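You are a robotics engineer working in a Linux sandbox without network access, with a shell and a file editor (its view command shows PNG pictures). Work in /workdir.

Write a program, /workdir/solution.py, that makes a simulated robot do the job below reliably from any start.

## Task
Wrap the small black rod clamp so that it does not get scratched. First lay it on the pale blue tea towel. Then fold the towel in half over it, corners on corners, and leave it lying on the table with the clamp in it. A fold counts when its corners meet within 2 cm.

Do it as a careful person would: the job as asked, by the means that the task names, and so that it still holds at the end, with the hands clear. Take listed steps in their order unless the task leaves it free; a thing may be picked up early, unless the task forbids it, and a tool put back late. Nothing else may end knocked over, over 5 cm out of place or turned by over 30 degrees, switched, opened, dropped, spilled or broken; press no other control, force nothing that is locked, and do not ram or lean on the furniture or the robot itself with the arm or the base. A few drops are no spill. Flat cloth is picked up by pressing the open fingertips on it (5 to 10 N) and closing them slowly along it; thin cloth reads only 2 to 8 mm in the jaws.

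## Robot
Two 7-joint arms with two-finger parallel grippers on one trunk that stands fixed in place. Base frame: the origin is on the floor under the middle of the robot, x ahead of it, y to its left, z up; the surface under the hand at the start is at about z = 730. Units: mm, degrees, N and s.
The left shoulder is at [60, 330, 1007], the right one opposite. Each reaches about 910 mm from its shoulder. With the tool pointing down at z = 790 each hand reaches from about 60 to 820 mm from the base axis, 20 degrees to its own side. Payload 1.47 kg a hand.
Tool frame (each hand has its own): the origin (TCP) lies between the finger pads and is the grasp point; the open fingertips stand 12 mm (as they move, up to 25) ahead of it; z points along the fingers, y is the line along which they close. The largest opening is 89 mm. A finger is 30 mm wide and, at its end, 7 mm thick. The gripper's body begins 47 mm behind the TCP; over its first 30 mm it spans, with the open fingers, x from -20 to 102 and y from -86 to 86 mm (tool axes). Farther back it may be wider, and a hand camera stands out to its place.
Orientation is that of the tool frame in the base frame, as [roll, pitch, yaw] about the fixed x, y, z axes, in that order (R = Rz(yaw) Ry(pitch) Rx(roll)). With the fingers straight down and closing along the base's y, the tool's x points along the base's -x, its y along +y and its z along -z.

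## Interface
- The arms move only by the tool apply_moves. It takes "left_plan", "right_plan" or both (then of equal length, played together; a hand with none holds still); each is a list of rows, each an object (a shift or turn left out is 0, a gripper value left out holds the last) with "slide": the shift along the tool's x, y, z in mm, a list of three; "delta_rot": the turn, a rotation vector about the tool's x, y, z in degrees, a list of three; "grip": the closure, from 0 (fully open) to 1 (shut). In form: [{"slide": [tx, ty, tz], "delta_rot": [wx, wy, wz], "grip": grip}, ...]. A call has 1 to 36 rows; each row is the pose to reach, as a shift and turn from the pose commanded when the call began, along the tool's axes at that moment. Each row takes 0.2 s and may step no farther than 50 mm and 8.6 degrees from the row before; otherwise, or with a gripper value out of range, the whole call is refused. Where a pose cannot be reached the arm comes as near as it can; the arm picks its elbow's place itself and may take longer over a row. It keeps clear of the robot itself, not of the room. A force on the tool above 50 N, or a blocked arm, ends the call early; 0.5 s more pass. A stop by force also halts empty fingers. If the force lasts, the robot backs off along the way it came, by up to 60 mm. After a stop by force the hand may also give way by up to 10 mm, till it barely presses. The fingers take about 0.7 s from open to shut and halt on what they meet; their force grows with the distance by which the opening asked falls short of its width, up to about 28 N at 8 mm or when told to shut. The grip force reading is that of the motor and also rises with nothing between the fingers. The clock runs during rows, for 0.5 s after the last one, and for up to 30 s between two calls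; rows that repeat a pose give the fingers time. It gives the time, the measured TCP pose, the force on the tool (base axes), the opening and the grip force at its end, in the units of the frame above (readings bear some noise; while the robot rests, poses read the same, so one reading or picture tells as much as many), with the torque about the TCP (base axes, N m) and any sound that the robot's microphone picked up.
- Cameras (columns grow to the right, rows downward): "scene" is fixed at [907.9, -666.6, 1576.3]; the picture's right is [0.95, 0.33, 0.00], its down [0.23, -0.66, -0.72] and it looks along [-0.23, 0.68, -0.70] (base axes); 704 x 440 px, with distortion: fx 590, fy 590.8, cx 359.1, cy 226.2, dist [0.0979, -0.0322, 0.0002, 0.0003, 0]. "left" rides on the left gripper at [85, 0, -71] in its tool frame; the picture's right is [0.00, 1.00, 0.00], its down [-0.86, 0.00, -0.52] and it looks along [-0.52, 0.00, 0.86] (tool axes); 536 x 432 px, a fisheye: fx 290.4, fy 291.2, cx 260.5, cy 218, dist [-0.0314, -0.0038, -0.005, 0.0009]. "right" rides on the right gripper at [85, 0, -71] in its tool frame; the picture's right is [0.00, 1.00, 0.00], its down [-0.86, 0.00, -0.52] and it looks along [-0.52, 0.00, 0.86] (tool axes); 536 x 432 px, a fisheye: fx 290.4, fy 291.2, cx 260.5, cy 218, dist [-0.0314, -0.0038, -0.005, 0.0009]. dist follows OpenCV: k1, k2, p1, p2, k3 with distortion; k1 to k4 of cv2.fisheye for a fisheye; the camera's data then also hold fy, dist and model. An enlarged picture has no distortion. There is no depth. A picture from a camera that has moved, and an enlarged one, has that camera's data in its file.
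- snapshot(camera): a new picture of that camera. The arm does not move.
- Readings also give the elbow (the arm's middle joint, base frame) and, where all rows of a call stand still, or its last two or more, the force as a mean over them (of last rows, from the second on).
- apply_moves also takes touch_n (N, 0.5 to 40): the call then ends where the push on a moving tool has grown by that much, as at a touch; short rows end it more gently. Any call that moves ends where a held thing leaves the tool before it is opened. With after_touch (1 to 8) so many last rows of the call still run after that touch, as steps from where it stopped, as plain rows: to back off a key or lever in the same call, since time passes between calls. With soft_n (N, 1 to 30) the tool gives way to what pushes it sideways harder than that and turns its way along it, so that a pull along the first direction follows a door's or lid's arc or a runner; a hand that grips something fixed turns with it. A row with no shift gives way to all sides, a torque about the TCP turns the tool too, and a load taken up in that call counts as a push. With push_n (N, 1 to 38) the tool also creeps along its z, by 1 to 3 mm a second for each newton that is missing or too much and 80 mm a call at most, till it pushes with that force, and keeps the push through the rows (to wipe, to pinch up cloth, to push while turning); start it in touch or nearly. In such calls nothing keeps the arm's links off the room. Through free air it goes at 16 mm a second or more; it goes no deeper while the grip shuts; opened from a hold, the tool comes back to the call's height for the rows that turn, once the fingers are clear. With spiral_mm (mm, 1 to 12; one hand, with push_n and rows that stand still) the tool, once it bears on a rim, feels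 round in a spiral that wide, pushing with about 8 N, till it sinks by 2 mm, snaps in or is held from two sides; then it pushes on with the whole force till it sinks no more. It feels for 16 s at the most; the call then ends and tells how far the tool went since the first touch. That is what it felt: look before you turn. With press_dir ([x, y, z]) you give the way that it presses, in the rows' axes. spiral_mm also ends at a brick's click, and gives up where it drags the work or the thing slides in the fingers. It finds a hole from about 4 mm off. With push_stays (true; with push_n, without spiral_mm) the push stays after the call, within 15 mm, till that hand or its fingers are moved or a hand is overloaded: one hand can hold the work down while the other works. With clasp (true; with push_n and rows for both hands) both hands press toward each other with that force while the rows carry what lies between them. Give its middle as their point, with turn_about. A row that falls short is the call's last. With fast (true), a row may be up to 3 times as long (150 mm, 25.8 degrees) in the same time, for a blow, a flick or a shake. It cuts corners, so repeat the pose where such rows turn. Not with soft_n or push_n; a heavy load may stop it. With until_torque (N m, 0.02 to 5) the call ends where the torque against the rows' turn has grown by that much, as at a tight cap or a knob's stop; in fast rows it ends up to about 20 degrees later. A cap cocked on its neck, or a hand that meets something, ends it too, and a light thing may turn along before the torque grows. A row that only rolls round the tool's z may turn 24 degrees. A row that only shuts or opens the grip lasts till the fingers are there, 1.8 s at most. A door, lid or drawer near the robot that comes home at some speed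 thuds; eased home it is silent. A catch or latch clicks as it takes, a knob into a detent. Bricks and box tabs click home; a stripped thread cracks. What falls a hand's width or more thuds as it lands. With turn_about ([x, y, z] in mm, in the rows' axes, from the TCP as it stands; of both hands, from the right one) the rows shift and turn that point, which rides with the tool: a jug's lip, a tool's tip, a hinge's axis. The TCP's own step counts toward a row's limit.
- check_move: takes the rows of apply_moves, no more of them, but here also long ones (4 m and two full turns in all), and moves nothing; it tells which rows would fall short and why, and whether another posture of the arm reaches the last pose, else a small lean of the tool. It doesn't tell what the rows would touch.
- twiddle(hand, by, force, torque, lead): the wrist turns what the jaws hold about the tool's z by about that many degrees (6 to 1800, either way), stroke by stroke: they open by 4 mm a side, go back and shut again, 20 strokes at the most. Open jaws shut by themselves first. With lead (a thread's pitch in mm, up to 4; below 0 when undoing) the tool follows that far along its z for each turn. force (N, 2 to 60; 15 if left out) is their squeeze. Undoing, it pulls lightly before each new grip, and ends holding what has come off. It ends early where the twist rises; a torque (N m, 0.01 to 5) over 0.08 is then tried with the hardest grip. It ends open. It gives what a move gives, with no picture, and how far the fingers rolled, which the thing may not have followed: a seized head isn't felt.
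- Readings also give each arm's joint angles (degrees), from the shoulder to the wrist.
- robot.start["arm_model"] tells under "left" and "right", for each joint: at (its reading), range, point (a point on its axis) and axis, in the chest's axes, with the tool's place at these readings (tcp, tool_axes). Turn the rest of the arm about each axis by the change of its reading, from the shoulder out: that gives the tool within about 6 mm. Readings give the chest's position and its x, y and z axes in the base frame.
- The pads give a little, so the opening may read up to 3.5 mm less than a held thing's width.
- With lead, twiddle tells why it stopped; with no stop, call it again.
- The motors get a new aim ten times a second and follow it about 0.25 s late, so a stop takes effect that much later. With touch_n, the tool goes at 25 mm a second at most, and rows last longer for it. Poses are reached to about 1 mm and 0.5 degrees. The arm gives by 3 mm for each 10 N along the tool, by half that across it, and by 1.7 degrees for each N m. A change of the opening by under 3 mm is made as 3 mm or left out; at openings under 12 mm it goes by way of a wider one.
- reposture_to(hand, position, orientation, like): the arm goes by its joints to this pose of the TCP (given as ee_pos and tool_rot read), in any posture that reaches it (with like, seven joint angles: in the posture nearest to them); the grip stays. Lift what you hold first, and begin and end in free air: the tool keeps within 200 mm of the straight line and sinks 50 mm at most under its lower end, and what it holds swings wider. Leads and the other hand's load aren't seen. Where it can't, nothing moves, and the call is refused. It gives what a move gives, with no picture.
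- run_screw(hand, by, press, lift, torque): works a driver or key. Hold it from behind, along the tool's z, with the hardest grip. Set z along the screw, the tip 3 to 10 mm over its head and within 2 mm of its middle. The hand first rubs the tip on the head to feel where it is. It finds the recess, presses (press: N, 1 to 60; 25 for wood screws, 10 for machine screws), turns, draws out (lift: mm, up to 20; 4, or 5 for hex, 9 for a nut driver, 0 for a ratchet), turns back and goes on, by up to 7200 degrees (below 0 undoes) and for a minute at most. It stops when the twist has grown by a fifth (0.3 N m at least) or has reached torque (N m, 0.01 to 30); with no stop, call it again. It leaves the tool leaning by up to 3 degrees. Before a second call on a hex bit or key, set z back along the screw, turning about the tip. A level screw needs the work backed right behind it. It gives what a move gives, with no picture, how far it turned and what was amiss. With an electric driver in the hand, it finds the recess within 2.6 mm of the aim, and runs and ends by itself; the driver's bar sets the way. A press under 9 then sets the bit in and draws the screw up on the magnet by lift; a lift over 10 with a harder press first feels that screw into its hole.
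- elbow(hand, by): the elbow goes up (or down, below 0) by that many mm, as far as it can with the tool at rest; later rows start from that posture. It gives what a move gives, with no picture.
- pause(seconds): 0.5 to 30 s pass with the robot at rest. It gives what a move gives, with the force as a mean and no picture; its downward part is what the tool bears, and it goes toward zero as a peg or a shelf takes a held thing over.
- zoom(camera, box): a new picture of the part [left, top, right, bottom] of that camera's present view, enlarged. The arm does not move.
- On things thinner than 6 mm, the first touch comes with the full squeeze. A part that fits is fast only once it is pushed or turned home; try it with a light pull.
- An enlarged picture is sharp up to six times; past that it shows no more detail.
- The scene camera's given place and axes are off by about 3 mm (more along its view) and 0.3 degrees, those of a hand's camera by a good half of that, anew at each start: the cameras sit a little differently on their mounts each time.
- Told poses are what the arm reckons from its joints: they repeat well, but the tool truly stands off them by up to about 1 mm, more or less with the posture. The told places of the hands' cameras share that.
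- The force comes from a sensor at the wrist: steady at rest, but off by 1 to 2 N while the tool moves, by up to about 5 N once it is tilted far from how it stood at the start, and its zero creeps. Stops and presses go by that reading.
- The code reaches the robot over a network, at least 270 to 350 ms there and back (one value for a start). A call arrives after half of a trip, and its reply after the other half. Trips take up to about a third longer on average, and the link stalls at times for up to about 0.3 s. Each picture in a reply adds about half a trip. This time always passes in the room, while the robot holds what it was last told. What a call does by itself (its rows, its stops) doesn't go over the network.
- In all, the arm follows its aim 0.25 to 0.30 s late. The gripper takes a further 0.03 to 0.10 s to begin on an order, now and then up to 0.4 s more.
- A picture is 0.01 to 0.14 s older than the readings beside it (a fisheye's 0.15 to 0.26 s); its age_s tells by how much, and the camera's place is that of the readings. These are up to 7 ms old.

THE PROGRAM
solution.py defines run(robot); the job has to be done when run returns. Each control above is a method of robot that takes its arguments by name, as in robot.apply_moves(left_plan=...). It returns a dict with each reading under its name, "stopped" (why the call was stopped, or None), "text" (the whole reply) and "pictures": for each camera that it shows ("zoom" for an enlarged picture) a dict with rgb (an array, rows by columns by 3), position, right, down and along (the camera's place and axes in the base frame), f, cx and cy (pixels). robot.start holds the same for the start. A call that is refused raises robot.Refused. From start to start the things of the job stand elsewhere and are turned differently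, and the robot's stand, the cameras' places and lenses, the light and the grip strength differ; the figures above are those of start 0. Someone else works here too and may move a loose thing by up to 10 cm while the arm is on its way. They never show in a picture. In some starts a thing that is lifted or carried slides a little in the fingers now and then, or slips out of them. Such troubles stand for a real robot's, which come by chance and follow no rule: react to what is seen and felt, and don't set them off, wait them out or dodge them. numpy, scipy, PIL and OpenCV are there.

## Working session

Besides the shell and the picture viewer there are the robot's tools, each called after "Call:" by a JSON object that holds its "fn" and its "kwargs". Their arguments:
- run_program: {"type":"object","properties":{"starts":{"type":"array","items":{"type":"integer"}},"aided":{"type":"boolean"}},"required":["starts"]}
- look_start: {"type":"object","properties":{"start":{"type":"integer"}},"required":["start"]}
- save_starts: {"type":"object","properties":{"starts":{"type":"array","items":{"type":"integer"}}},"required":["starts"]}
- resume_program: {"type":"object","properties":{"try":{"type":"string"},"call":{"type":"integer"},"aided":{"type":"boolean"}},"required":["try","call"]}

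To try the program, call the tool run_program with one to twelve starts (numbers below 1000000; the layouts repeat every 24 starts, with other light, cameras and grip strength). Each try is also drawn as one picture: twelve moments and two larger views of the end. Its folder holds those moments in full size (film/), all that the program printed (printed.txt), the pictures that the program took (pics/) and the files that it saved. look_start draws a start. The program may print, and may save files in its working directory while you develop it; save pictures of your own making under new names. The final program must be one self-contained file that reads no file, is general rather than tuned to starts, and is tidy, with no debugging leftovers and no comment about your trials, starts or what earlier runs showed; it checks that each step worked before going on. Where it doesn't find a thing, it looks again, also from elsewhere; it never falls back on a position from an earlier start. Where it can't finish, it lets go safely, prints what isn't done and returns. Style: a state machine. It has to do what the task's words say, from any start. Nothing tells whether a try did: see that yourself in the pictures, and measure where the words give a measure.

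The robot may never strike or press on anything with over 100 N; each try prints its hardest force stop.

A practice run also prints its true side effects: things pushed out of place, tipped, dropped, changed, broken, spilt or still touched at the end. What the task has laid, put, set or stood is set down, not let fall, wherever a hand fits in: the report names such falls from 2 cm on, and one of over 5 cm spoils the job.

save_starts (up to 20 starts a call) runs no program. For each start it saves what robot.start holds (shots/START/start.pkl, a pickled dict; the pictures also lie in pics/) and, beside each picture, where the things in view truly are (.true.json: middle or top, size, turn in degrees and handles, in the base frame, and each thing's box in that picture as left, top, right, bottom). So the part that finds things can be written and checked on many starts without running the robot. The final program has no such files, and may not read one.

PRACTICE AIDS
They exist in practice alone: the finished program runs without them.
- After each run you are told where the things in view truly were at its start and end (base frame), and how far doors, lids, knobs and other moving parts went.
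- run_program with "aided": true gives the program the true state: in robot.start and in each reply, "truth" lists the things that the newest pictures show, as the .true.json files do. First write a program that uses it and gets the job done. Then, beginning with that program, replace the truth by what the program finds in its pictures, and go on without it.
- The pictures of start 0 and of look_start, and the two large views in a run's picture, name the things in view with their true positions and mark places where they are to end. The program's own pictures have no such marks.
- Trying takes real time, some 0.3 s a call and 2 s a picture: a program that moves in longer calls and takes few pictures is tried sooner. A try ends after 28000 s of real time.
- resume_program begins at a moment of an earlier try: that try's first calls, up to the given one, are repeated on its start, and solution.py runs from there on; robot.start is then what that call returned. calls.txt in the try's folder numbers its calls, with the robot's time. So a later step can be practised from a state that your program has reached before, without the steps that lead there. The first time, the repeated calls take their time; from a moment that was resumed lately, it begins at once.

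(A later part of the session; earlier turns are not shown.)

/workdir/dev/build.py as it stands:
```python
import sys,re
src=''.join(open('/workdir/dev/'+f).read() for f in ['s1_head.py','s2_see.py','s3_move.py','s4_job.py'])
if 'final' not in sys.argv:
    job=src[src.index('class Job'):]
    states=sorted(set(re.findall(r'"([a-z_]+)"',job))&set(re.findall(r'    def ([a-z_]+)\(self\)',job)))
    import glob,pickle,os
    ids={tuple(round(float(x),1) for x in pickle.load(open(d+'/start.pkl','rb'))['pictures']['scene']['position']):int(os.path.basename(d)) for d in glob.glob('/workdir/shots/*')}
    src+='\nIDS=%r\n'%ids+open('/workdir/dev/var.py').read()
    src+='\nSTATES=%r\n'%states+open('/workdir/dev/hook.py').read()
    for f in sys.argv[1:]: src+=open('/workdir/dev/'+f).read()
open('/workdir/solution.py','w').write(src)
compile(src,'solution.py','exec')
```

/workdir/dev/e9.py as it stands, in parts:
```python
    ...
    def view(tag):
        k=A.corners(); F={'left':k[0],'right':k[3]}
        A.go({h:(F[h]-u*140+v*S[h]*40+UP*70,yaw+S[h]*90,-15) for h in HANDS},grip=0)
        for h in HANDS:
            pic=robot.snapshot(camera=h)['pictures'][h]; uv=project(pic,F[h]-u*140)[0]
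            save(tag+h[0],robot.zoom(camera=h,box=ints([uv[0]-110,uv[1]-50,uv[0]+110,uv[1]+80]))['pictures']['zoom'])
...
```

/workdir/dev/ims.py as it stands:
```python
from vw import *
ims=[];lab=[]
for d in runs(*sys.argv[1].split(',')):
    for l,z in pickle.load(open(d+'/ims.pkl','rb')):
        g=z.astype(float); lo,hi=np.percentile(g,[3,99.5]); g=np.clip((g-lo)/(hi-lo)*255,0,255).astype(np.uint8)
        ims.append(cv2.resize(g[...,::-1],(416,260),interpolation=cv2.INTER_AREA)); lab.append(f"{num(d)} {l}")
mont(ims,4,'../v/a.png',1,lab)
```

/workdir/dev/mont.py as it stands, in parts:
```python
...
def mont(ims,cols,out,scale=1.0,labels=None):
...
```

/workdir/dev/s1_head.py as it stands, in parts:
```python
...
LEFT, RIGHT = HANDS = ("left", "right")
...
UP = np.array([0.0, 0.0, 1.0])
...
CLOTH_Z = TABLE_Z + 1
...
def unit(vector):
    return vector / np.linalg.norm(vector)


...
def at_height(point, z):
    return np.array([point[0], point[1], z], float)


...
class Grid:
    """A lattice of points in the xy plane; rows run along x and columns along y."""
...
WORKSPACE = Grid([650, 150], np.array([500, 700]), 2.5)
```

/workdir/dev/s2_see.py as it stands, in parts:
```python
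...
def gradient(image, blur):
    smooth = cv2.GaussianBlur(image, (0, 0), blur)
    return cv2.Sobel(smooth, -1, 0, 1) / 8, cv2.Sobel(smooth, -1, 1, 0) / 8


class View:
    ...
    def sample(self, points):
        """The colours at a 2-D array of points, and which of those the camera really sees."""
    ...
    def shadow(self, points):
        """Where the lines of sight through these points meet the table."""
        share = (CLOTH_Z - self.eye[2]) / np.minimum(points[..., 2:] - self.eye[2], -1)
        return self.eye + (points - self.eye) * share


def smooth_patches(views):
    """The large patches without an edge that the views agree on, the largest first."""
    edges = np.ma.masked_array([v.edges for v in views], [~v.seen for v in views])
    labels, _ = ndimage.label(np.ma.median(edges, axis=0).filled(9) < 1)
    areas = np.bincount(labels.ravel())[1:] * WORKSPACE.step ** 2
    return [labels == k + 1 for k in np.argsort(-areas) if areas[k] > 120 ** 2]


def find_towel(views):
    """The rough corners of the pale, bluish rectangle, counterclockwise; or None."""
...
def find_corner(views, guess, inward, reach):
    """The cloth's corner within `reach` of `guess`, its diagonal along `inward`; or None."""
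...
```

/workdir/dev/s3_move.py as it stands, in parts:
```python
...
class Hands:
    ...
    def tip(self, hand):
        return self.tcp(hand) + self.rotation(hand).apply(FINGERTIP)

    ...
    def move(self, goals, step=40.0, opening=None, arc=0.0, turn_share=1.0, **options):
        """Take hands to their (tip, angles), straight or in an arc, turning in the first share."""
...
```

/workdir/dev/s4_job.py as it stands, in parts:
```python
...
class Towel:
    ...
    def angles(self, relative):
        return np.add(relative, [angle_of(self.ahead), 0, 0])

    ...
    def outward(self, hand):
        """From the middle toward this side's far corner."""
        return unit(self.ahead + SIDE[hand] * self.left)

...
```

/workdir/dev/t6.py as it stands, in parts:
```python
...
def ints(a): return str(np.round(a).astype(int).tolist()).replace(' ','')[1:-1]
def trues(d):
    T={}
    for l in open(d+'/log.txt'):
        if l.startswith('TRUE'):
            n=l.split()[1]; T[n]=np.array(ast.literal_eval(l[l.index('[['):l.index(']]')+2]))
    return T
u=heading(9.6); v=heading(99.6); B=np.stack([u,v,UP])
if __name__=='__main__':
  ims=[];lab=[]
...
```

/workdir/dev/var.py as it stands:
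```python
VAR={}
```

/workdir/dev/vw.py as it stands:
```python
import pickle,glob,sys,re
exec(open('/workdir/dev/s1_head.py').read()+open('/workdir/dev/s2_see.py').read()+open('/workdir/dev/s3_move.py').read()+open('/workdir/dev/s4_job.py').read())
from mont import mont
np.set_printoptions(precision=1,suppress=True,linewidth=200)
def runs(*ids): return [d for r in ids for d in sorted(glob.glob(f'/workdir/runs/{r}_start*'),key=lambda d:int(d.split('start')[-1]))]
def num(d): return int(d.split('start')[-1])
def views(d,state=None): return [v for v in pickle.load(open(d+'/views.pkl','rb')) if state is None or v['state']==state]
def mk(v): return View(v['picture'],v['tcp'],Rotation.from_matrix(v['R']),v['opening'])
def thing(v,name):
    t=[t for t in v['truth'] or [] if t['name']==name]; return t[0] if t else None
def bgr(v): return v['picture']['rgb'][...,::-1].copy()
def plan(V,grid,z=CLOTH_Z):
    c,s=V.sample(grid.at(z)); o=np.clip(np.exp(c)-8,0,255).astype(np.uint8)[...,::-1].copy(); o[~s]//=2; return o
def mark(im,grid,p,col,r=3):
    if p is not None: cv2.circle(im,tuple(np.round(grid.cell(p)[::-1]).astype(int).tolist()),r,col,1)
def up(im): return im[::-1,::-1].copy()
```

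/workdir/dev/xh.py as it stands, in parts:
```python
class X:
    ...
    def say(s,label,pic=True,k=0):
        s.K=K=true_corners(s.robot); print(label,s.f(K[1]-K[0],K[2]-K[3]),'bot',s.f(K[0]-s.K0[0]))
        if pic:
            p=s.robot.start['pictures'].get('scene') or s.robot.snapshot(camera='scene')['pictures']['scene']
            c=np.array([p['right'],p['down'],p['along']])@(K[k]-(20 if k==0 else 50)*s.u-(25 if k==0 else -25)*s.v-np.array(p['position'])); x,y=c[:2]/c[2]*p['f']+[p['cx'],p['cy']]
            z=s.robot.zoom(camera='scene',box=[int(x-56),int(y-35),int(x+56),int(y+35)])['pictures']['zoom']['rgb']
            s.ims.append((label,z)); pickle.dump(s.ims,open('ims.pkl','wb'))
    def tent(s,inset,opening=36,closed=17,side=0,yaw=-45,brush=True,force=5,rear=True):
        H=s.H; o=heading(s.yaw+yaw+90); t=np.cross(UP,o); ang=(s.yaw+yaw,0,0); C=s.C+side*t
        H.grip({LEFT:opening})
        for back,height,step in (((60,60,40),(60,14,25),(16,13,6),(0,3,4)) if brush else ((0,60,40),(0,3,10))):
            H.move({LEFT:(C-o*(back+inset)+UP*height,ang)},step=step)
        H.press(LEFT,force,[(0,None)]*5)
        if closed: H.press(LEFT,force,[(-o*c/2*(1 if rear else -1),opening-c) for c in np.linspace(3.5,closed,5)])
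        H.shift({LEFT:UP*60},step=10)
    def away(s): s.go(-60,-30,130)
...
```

```bash
cd /workdir/dev; sed -n '/STATE pick_up/,/STATE survey/p' ../runs/051_start3/log.txt | cut -c1-150 | head -34; cat > t5.py <<'E'
from t6 import *
d=runs('051')[3]; vs=[mk(w) for w in views(d,'survey')[:10]]
r=find_towel(vs); print(d,r)
if r is not None: print([find_corner(vs,c,r.mean(0)-c,35) for c in r])
ps=smooth_patches(vs); im=np.zeros((*WORKSPACE.shape,3),np.uint8)
for k,p in enumerate(ps): im[p]=[(200,200,200),(0,200,0),(200,0,0),(0,0,200)][k%4]
ims=[im]+[plan(V,WORKSPACE) for V in (vs[1],vs[3],vs[6],vs[7],vs[8])]
mont([up(i) for i in ims],3,'../v/a.png',0.9,['']*6)
E
python3 t5.py
```

```text
STATE pick_up
  play 9 {'touch_n': 6} t 61.9 None
       left [844.2 237.6 743. ] [32,30,0] err 0.5 F [-0.3, 0.0, -0.1] w 78.1 0.0 [21,68,-18,57,-10,37,55] st 621
  play 1 {} t 64.3 None
       left [844.  237.2 743. ] [32,30,0] err 0.5 F [-0.4, 0.0, 0.2] w 49.9 27.8 [20,68,-18,56,-10,37,55] st 621
STATE lay_down
  play 4 {} t 66.4 stopped in row 4 (left hand): the held thing left the tool; the commanded pose is now the measured one
       left [844.1 237.7 776.6] [32,30,0] err 0.6 F [-0.6, -0.2, -0.5] w 20.0 2.6 [21,64,-18,58,-10,39,54] st 619
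STATE look_for_clamp
  play 4 {} t 67.6 stopped in row 1 (left hand): the held thing left the tool; the commanded pose is now the measured one
       left [844.2 237.5 782.1] [32,30,0] err 67.9 F [-0.5, 0.0, 0.3] w 0.0 21.9 [21,63,-18,58,-10,40,54] st 619
STATE let_go
  play 1 {} t 68.9 None
       left [844.  237.7 782.4] [32,30,0] err 0.4 F [-0.7, -0.2, -0.1] w 24.9 0.1 [21,63,-18,58,-10,40,54] st 619
  play 1 {} t 70.0 None
       right [ 399.7 -329.3 1054.7] [0,0,0] err 0.0 F [-0.5, -0.3, -0.1] w 88.9 0.1 [-12,-28,10,124,4,83,-4] st 413
  play 5 {} t 71.9 None
       left [844.  237.4 879.9] [32,30,0] err 0.3 F [-0.4, -0.2, -0.1] w 24.9 0.1 [21,56,-17,54,-9,50,50] st 624
       right [ 399.7 -329.3 1054.7] [0,0,0] err 0.0 F [-0.4, -0.1, -0.5] w 88.9 0.1 [-12,-28,10,124,4,83,-4] st 413
STATE survey
STATE pick_up
  play 8 {'touch_n': 6} t 121.9 None
       left [813.8 229.4 741.6] [-49,19,0] err 0.6 F [-0.4, 0.6, 0.3] w 51.9 0.1 [-4,65,15,56,2,47,-49] st 623
  play 1 {} t 123.4 None
       left [813.4 229.4 741.5] [-50,19,0] err 0.3 F [-0.7, 0.1, 0.1] w 24.0 27.6 [-4,65,15,56,1,46,-49] st 622
STATE lay_down
  play 4 {} t 125.3 None
       left [814.2 229.5 775.4] [-49,19,0] err 0.7 F [-0.5, 0.0, -0.5] w 24.0 28.1 [-4,62,15,56,2,49,-48] st 622
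  play 13 {} t 128.8 None
       left [713.2  13.7 776. ] [-81,20,0] err 1.0 F [-0.6, 0.1, -0.7] w 24.0 27.6 [6,57,25,67,-3,49,-61] st 602
  play 10 {'touch_n': 4} t 132.1 stopped in row 10 (left hand): the force on the tool changed by as much as was asked; the commanded pose now lies on 
       left [712.9  13.4 739.9] [-81,20,0] err 1.9 F [-0.8, -0.1, 0.5] w 24.0 27.7 [6,61,24,67,-4,45,-62] st 602
  play 1 {} t 133.4 None
       left [712.9  13.7 739.8] [-81,20,0] err 0.3 F [-0.6, 0.1, -0.1] w 42.5 0.0 [6,61,24,67,-4,45,-62] st 602
/workdir/runs/051_start10 [[ 798.2  694.9  731. ]
 [ 879.8  620.3  731. ]
 [1031.8  786.6  731. ]
 [ 950.2  861.2  731. ]]
[None, array([846.8, 629.3, 731. ]), None, None]
```

View /workdir/v/a.png

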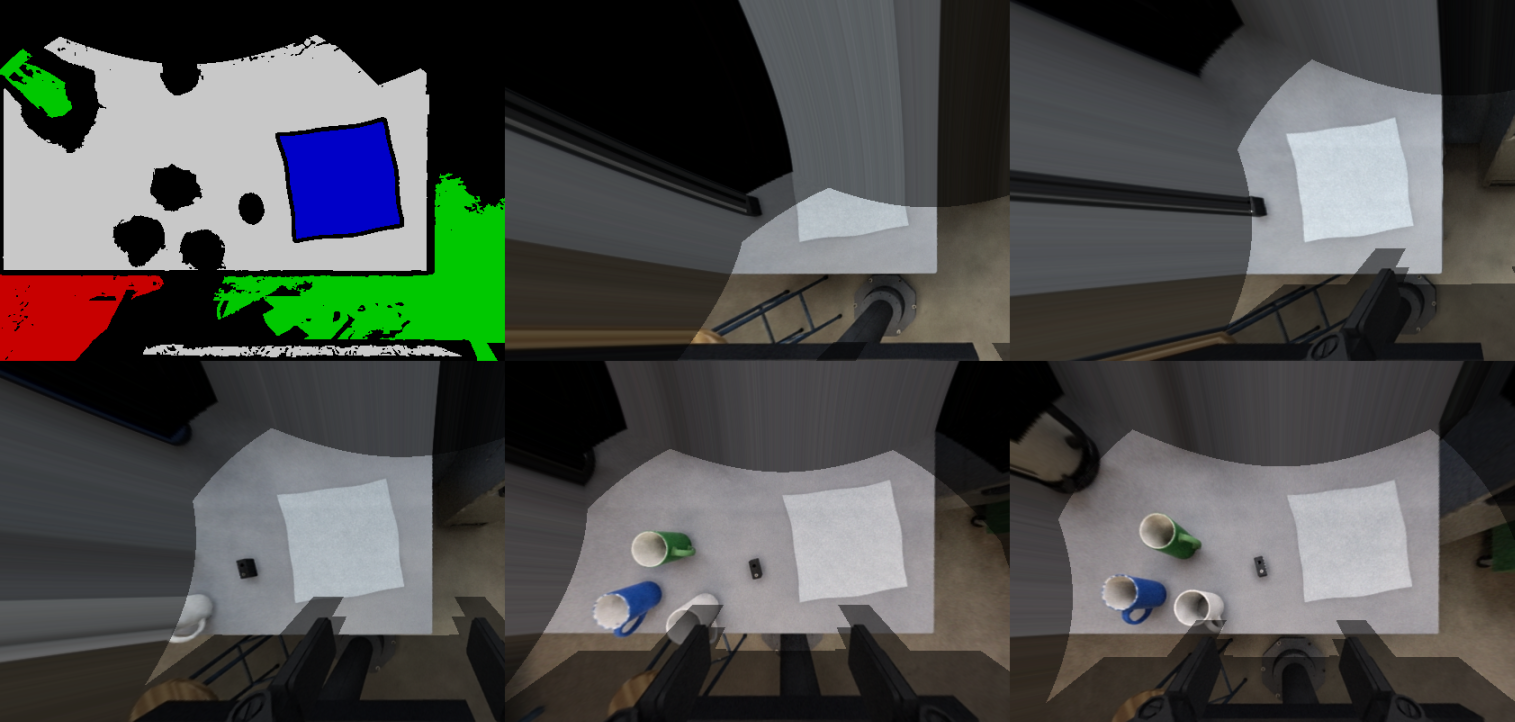

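```bash
cd /workdir/dev; d=051_start23; t=$(grep -B4 "TRUE smooth" ../runs/$d/log.txt | grep play | tail -1 | awk '{print $5}'); grep " $t s" ../runs/$d/calls.txt; cat > x2.py <<'E'
def run(robot):
    x=X(robot); H=x.H
    H.move({RIGHT:(H.tip(RIGHT)+[-80,-80,60],H.angles(RIGHT))})
    x.away(); x.say('start')
    x.tent(47); x.away(); x.say('tent47')
    x.tent(59); x.away(); x.say('tent59')
E
python3 build.py xh.py x2.py
```

```text
106 197.3 s apply_moves
```

Call:
{"fn": "resume_program", "kwargs": {"try": "051_start23", "call": 106, "aided": true}}

```text
start 23: the program ran to its end; ended at 238 s after 30 calls; force stops 0; side effects: none; picture: runs/052_start23/film.png
truly, at the start (base frame, mm): rod clamp middle [751.0, 379.0, 742.0], turned 54.0 degrees; tea towel middle [599.0, -51.0, 731.0], its own corners [[728.0, 129.0, 731.0], [430.0, 79.0, 731.0], [475.0, -222.0, 731.0], [773.0, -171.0, 731.0]], 100% lying open; tea table top top [715.0, 300.0, 730.0], turned -90.0 degrees; mug middle [550.0, 583.0, 777.0], turned 180.0 degrees; mug middle [520.0, 412.0, 777.0], turned -140.0 degrees
truly, at the end (base frame, mm): tea towel middle [568.0, -56.0, 735.0], its own corners [[614.0, 97.0, 731.0], [617.0, 85.0, 733.0], [643.0, -191.0, 739.0], [657.0, -192.0, 731.0]], 51% lying open; tea table top top [715.0, 300.0, 730.0], turned -90.0 degrees; mug middle [520.0, 412.0, 777.0], turned -140.0 degrees
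truly, parts that move: kettle switch turns from 0 (shut) to 14 (open) degrees: 0 at the start, 0 to 0 on the way, 0 at the end; kettle lid turns from 0 (shut) to 82 (open) degrees: -0 at the start, -0 to -0 on the way, -0 at the end; water cooler cold paddle turns from 0 (shut) to 22 (open) degrees: -0 at the start, -0 to -0 on the way, -0 at the end
start -8,-27,12|-14,1,8 bot 0,0,0
tent47 4,-12,0|-14,2,8 bot -9,-9,0
tent59 2,-12,2|-14,2,8 bot -14,-12,0
```

```bash
cd /workdir/dev; python3 ims.py 052
```

```text
(no output)
```

View /workdir/v/a.png

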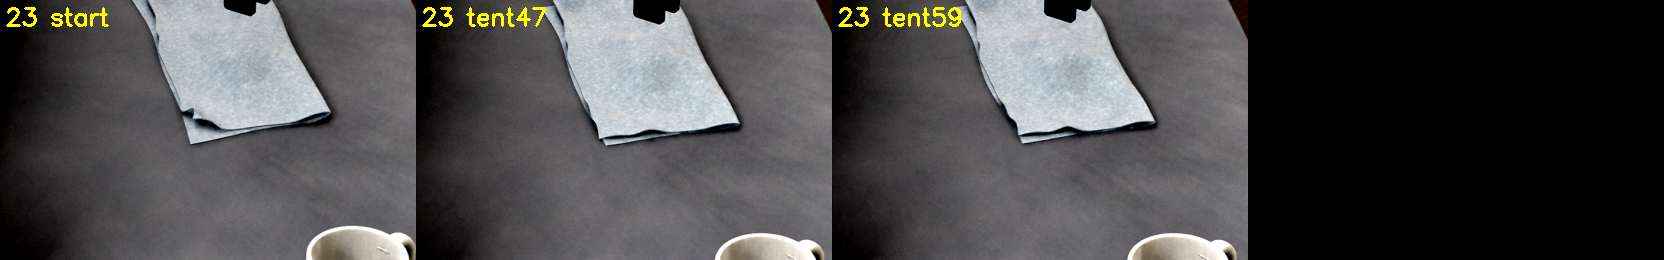

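```bash
cd /workdir/dev; cat > t9.py <<'E'
from t6 import *
def cases(ids):
    for d in runs(*ids):
        T=trues(d); vs=views(d,'inspect')[-6:]
        for w,k,j,s in zip(vs,(0,3),(1,2),(1,-1)):
            K=T['smooth']; yield d,mk(w),K[k],K[j],s,T
if __name__=='__main__':
  ims=[];lab=[]
  for d,V,bot,top,s,T in cases(sys.argv[1].split(',')):
    a,b=np.meshgrid(np.arange(-22,66),np.arange(-22,66),indexing='ij')
    g=V.sample(bot-a[...,None]*u-b[...,None]*s*v)[0].mean(-1)
    m=np.median(g[50:,50:]); im=cv2.cvtColor(np.clip((g-m)*500+170,0,255).astype(np.uint8),cv2.COLOR_GRAY2BGR)
    im=cv2.resize(im,None,fx=1.9,fy=1.9,interpolation=cv2.INTER_CUBIC)
    e=B@(top-bot); cv2.putText(im,'%d%s %d'%(num(d),'LR'[s<0],np.linalg.norm(e)),(70,160),0,0.5,(0,0,255),1)
    ims.append(im)
  while len(ims)%10: ims.append(ims[0]*0)
  cv2.imwrite('../v/a.png',np.vstack([np.hstack(ims[i:i+10]) for i in range(0,len(ims),10)]))
E
python3 t9.py 031,032,051
```

```text
(no output)
```

View /workdir/v/a.png

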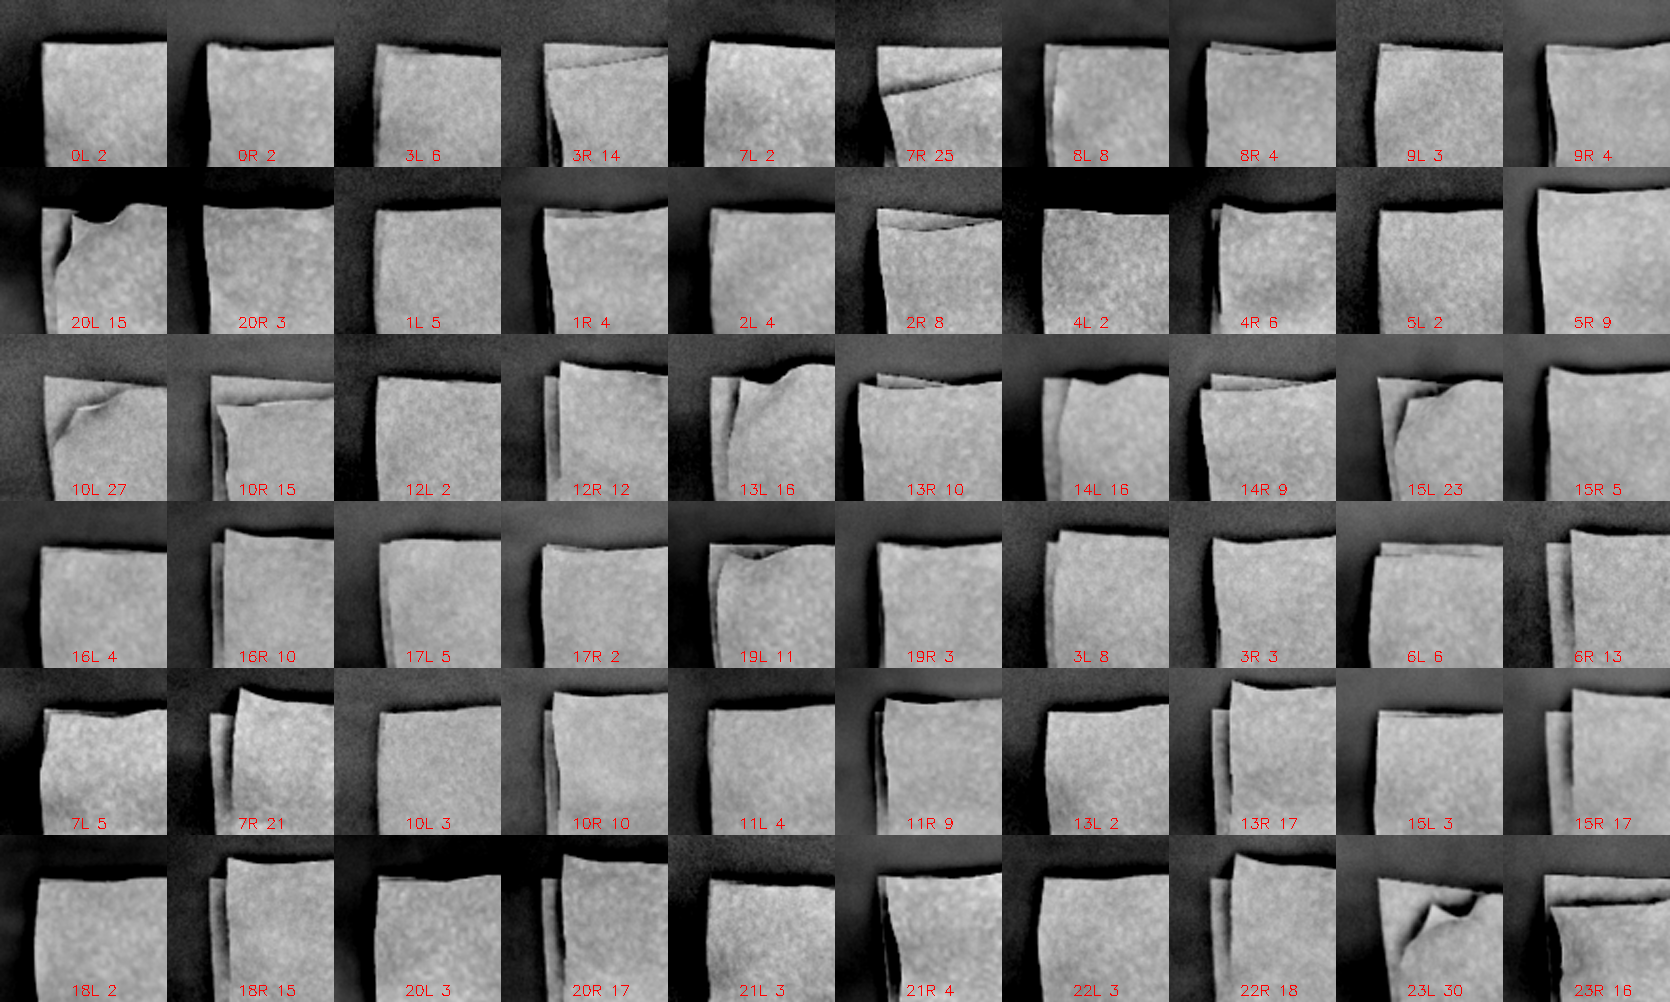

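```bash
cd /workdir/dev; cat > t10.py <<'E'
from t9 import *
def find_top_corner(view, corner, outward, K=3.5, blur=1.3, er=2):
    grid = Grid(corner - 25 * outward, 65, 1.0)
    grey, seen = view.grey(grid)
    slope = np.hypot(*gradient(grey, blur))
    middle = np.linalg.norm(grid.xy - (corner - 60 * outward)[:2], axis=-1) < 18
    plain = seen & (slope < K * np.median(slope[middle]))
    labels, _ = ndimage.label(ndimage.binary_opening(plain, iterations=er))
    top = np.bincount(labels[middle], minlength=2)[1:].argmax() + 1
    points = grid.xy[labels == top]
    if not len(points): return None
    return at_height(points[np.argmax(points @ outward[:2])], CLOTH_Z) + 4 * outward
C=list(cases(sys.argv[1].split(',')))
for K,blur,er in ((3,1.3,2),(3.5,1.3,2),(3,1.0,2),(2.6,1.0,2),(3,1.3,3),(2.6,1.3,3),(4,1.3,3)):
  out=[];E=[]
  for d,V,bot,top,s,T in C:
    o=unit(u+s*v); exp=T['fold'][0 if s>0 else 3]-5*o*(s>0)
    t=find_top_corner(V,exp,o,K,blur,er); app=V.shadow(top)
    e=np.array([(t-app)@o,(t-app)@np.cross(UP,o)]); E.append(e)
    if np.linalg.norm(e)>6: out.append('%d%s:%s'%(num(d),'LR'[s<0],ints(e)))
  print(K,blur,er,np.median(E,0),' '.join(out))
E
python3 t10.py 031,032,051
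```

```text
3 1.3 2 [-1.7  1.4] 7R:17,19 10L:-2,6 10R:-4,4 3L:-2,8 23L:-5,14 23R:-5,8
3.5 1.3 2 [-1.1  1.5] 7R:17,19 1L:0,8 10R:-4,4 19L:9,6 3L:-2,9 23L:-4,24 23R:-5,7
3 1.0 2 [-0.9  1.5] 1L:0,8 10L:0,6 3L:-2,9 23L:-4,24 23R:-5,8
2.6 1.0 2 [-1.2  1.4] 10L:-1,7 3L:-2,9 23L:-4,24 23R:-5,8
3 1.3 3 [-2.5  1.9] 7R:16,19 9R:-6,-1 20L:-7,3 10L:-2,7 10R:-6,5 14L:-1,6 16R:-6,0 19L:1,6 23L:-5,16 23R:-6,9
2.6 1.3 3 [-3.   1.6] 7R:-5,3 9R:-9,4 20L:-9,0 1R:-6,1 10L:-3,8 10R:-6,5 13L:-9,8 14L:-2,7 16R:-9,0 19L:1,6 23L:-5,24 23R:-7,8
4 1.3 3 [-1.6  2.1] 7R:16,19 1L:0,7 10L:-1,7 10R:-6,5 14L:-1,6 19L:9,7 3L:-2,10 23L:-4,24 23R:-5,8
```

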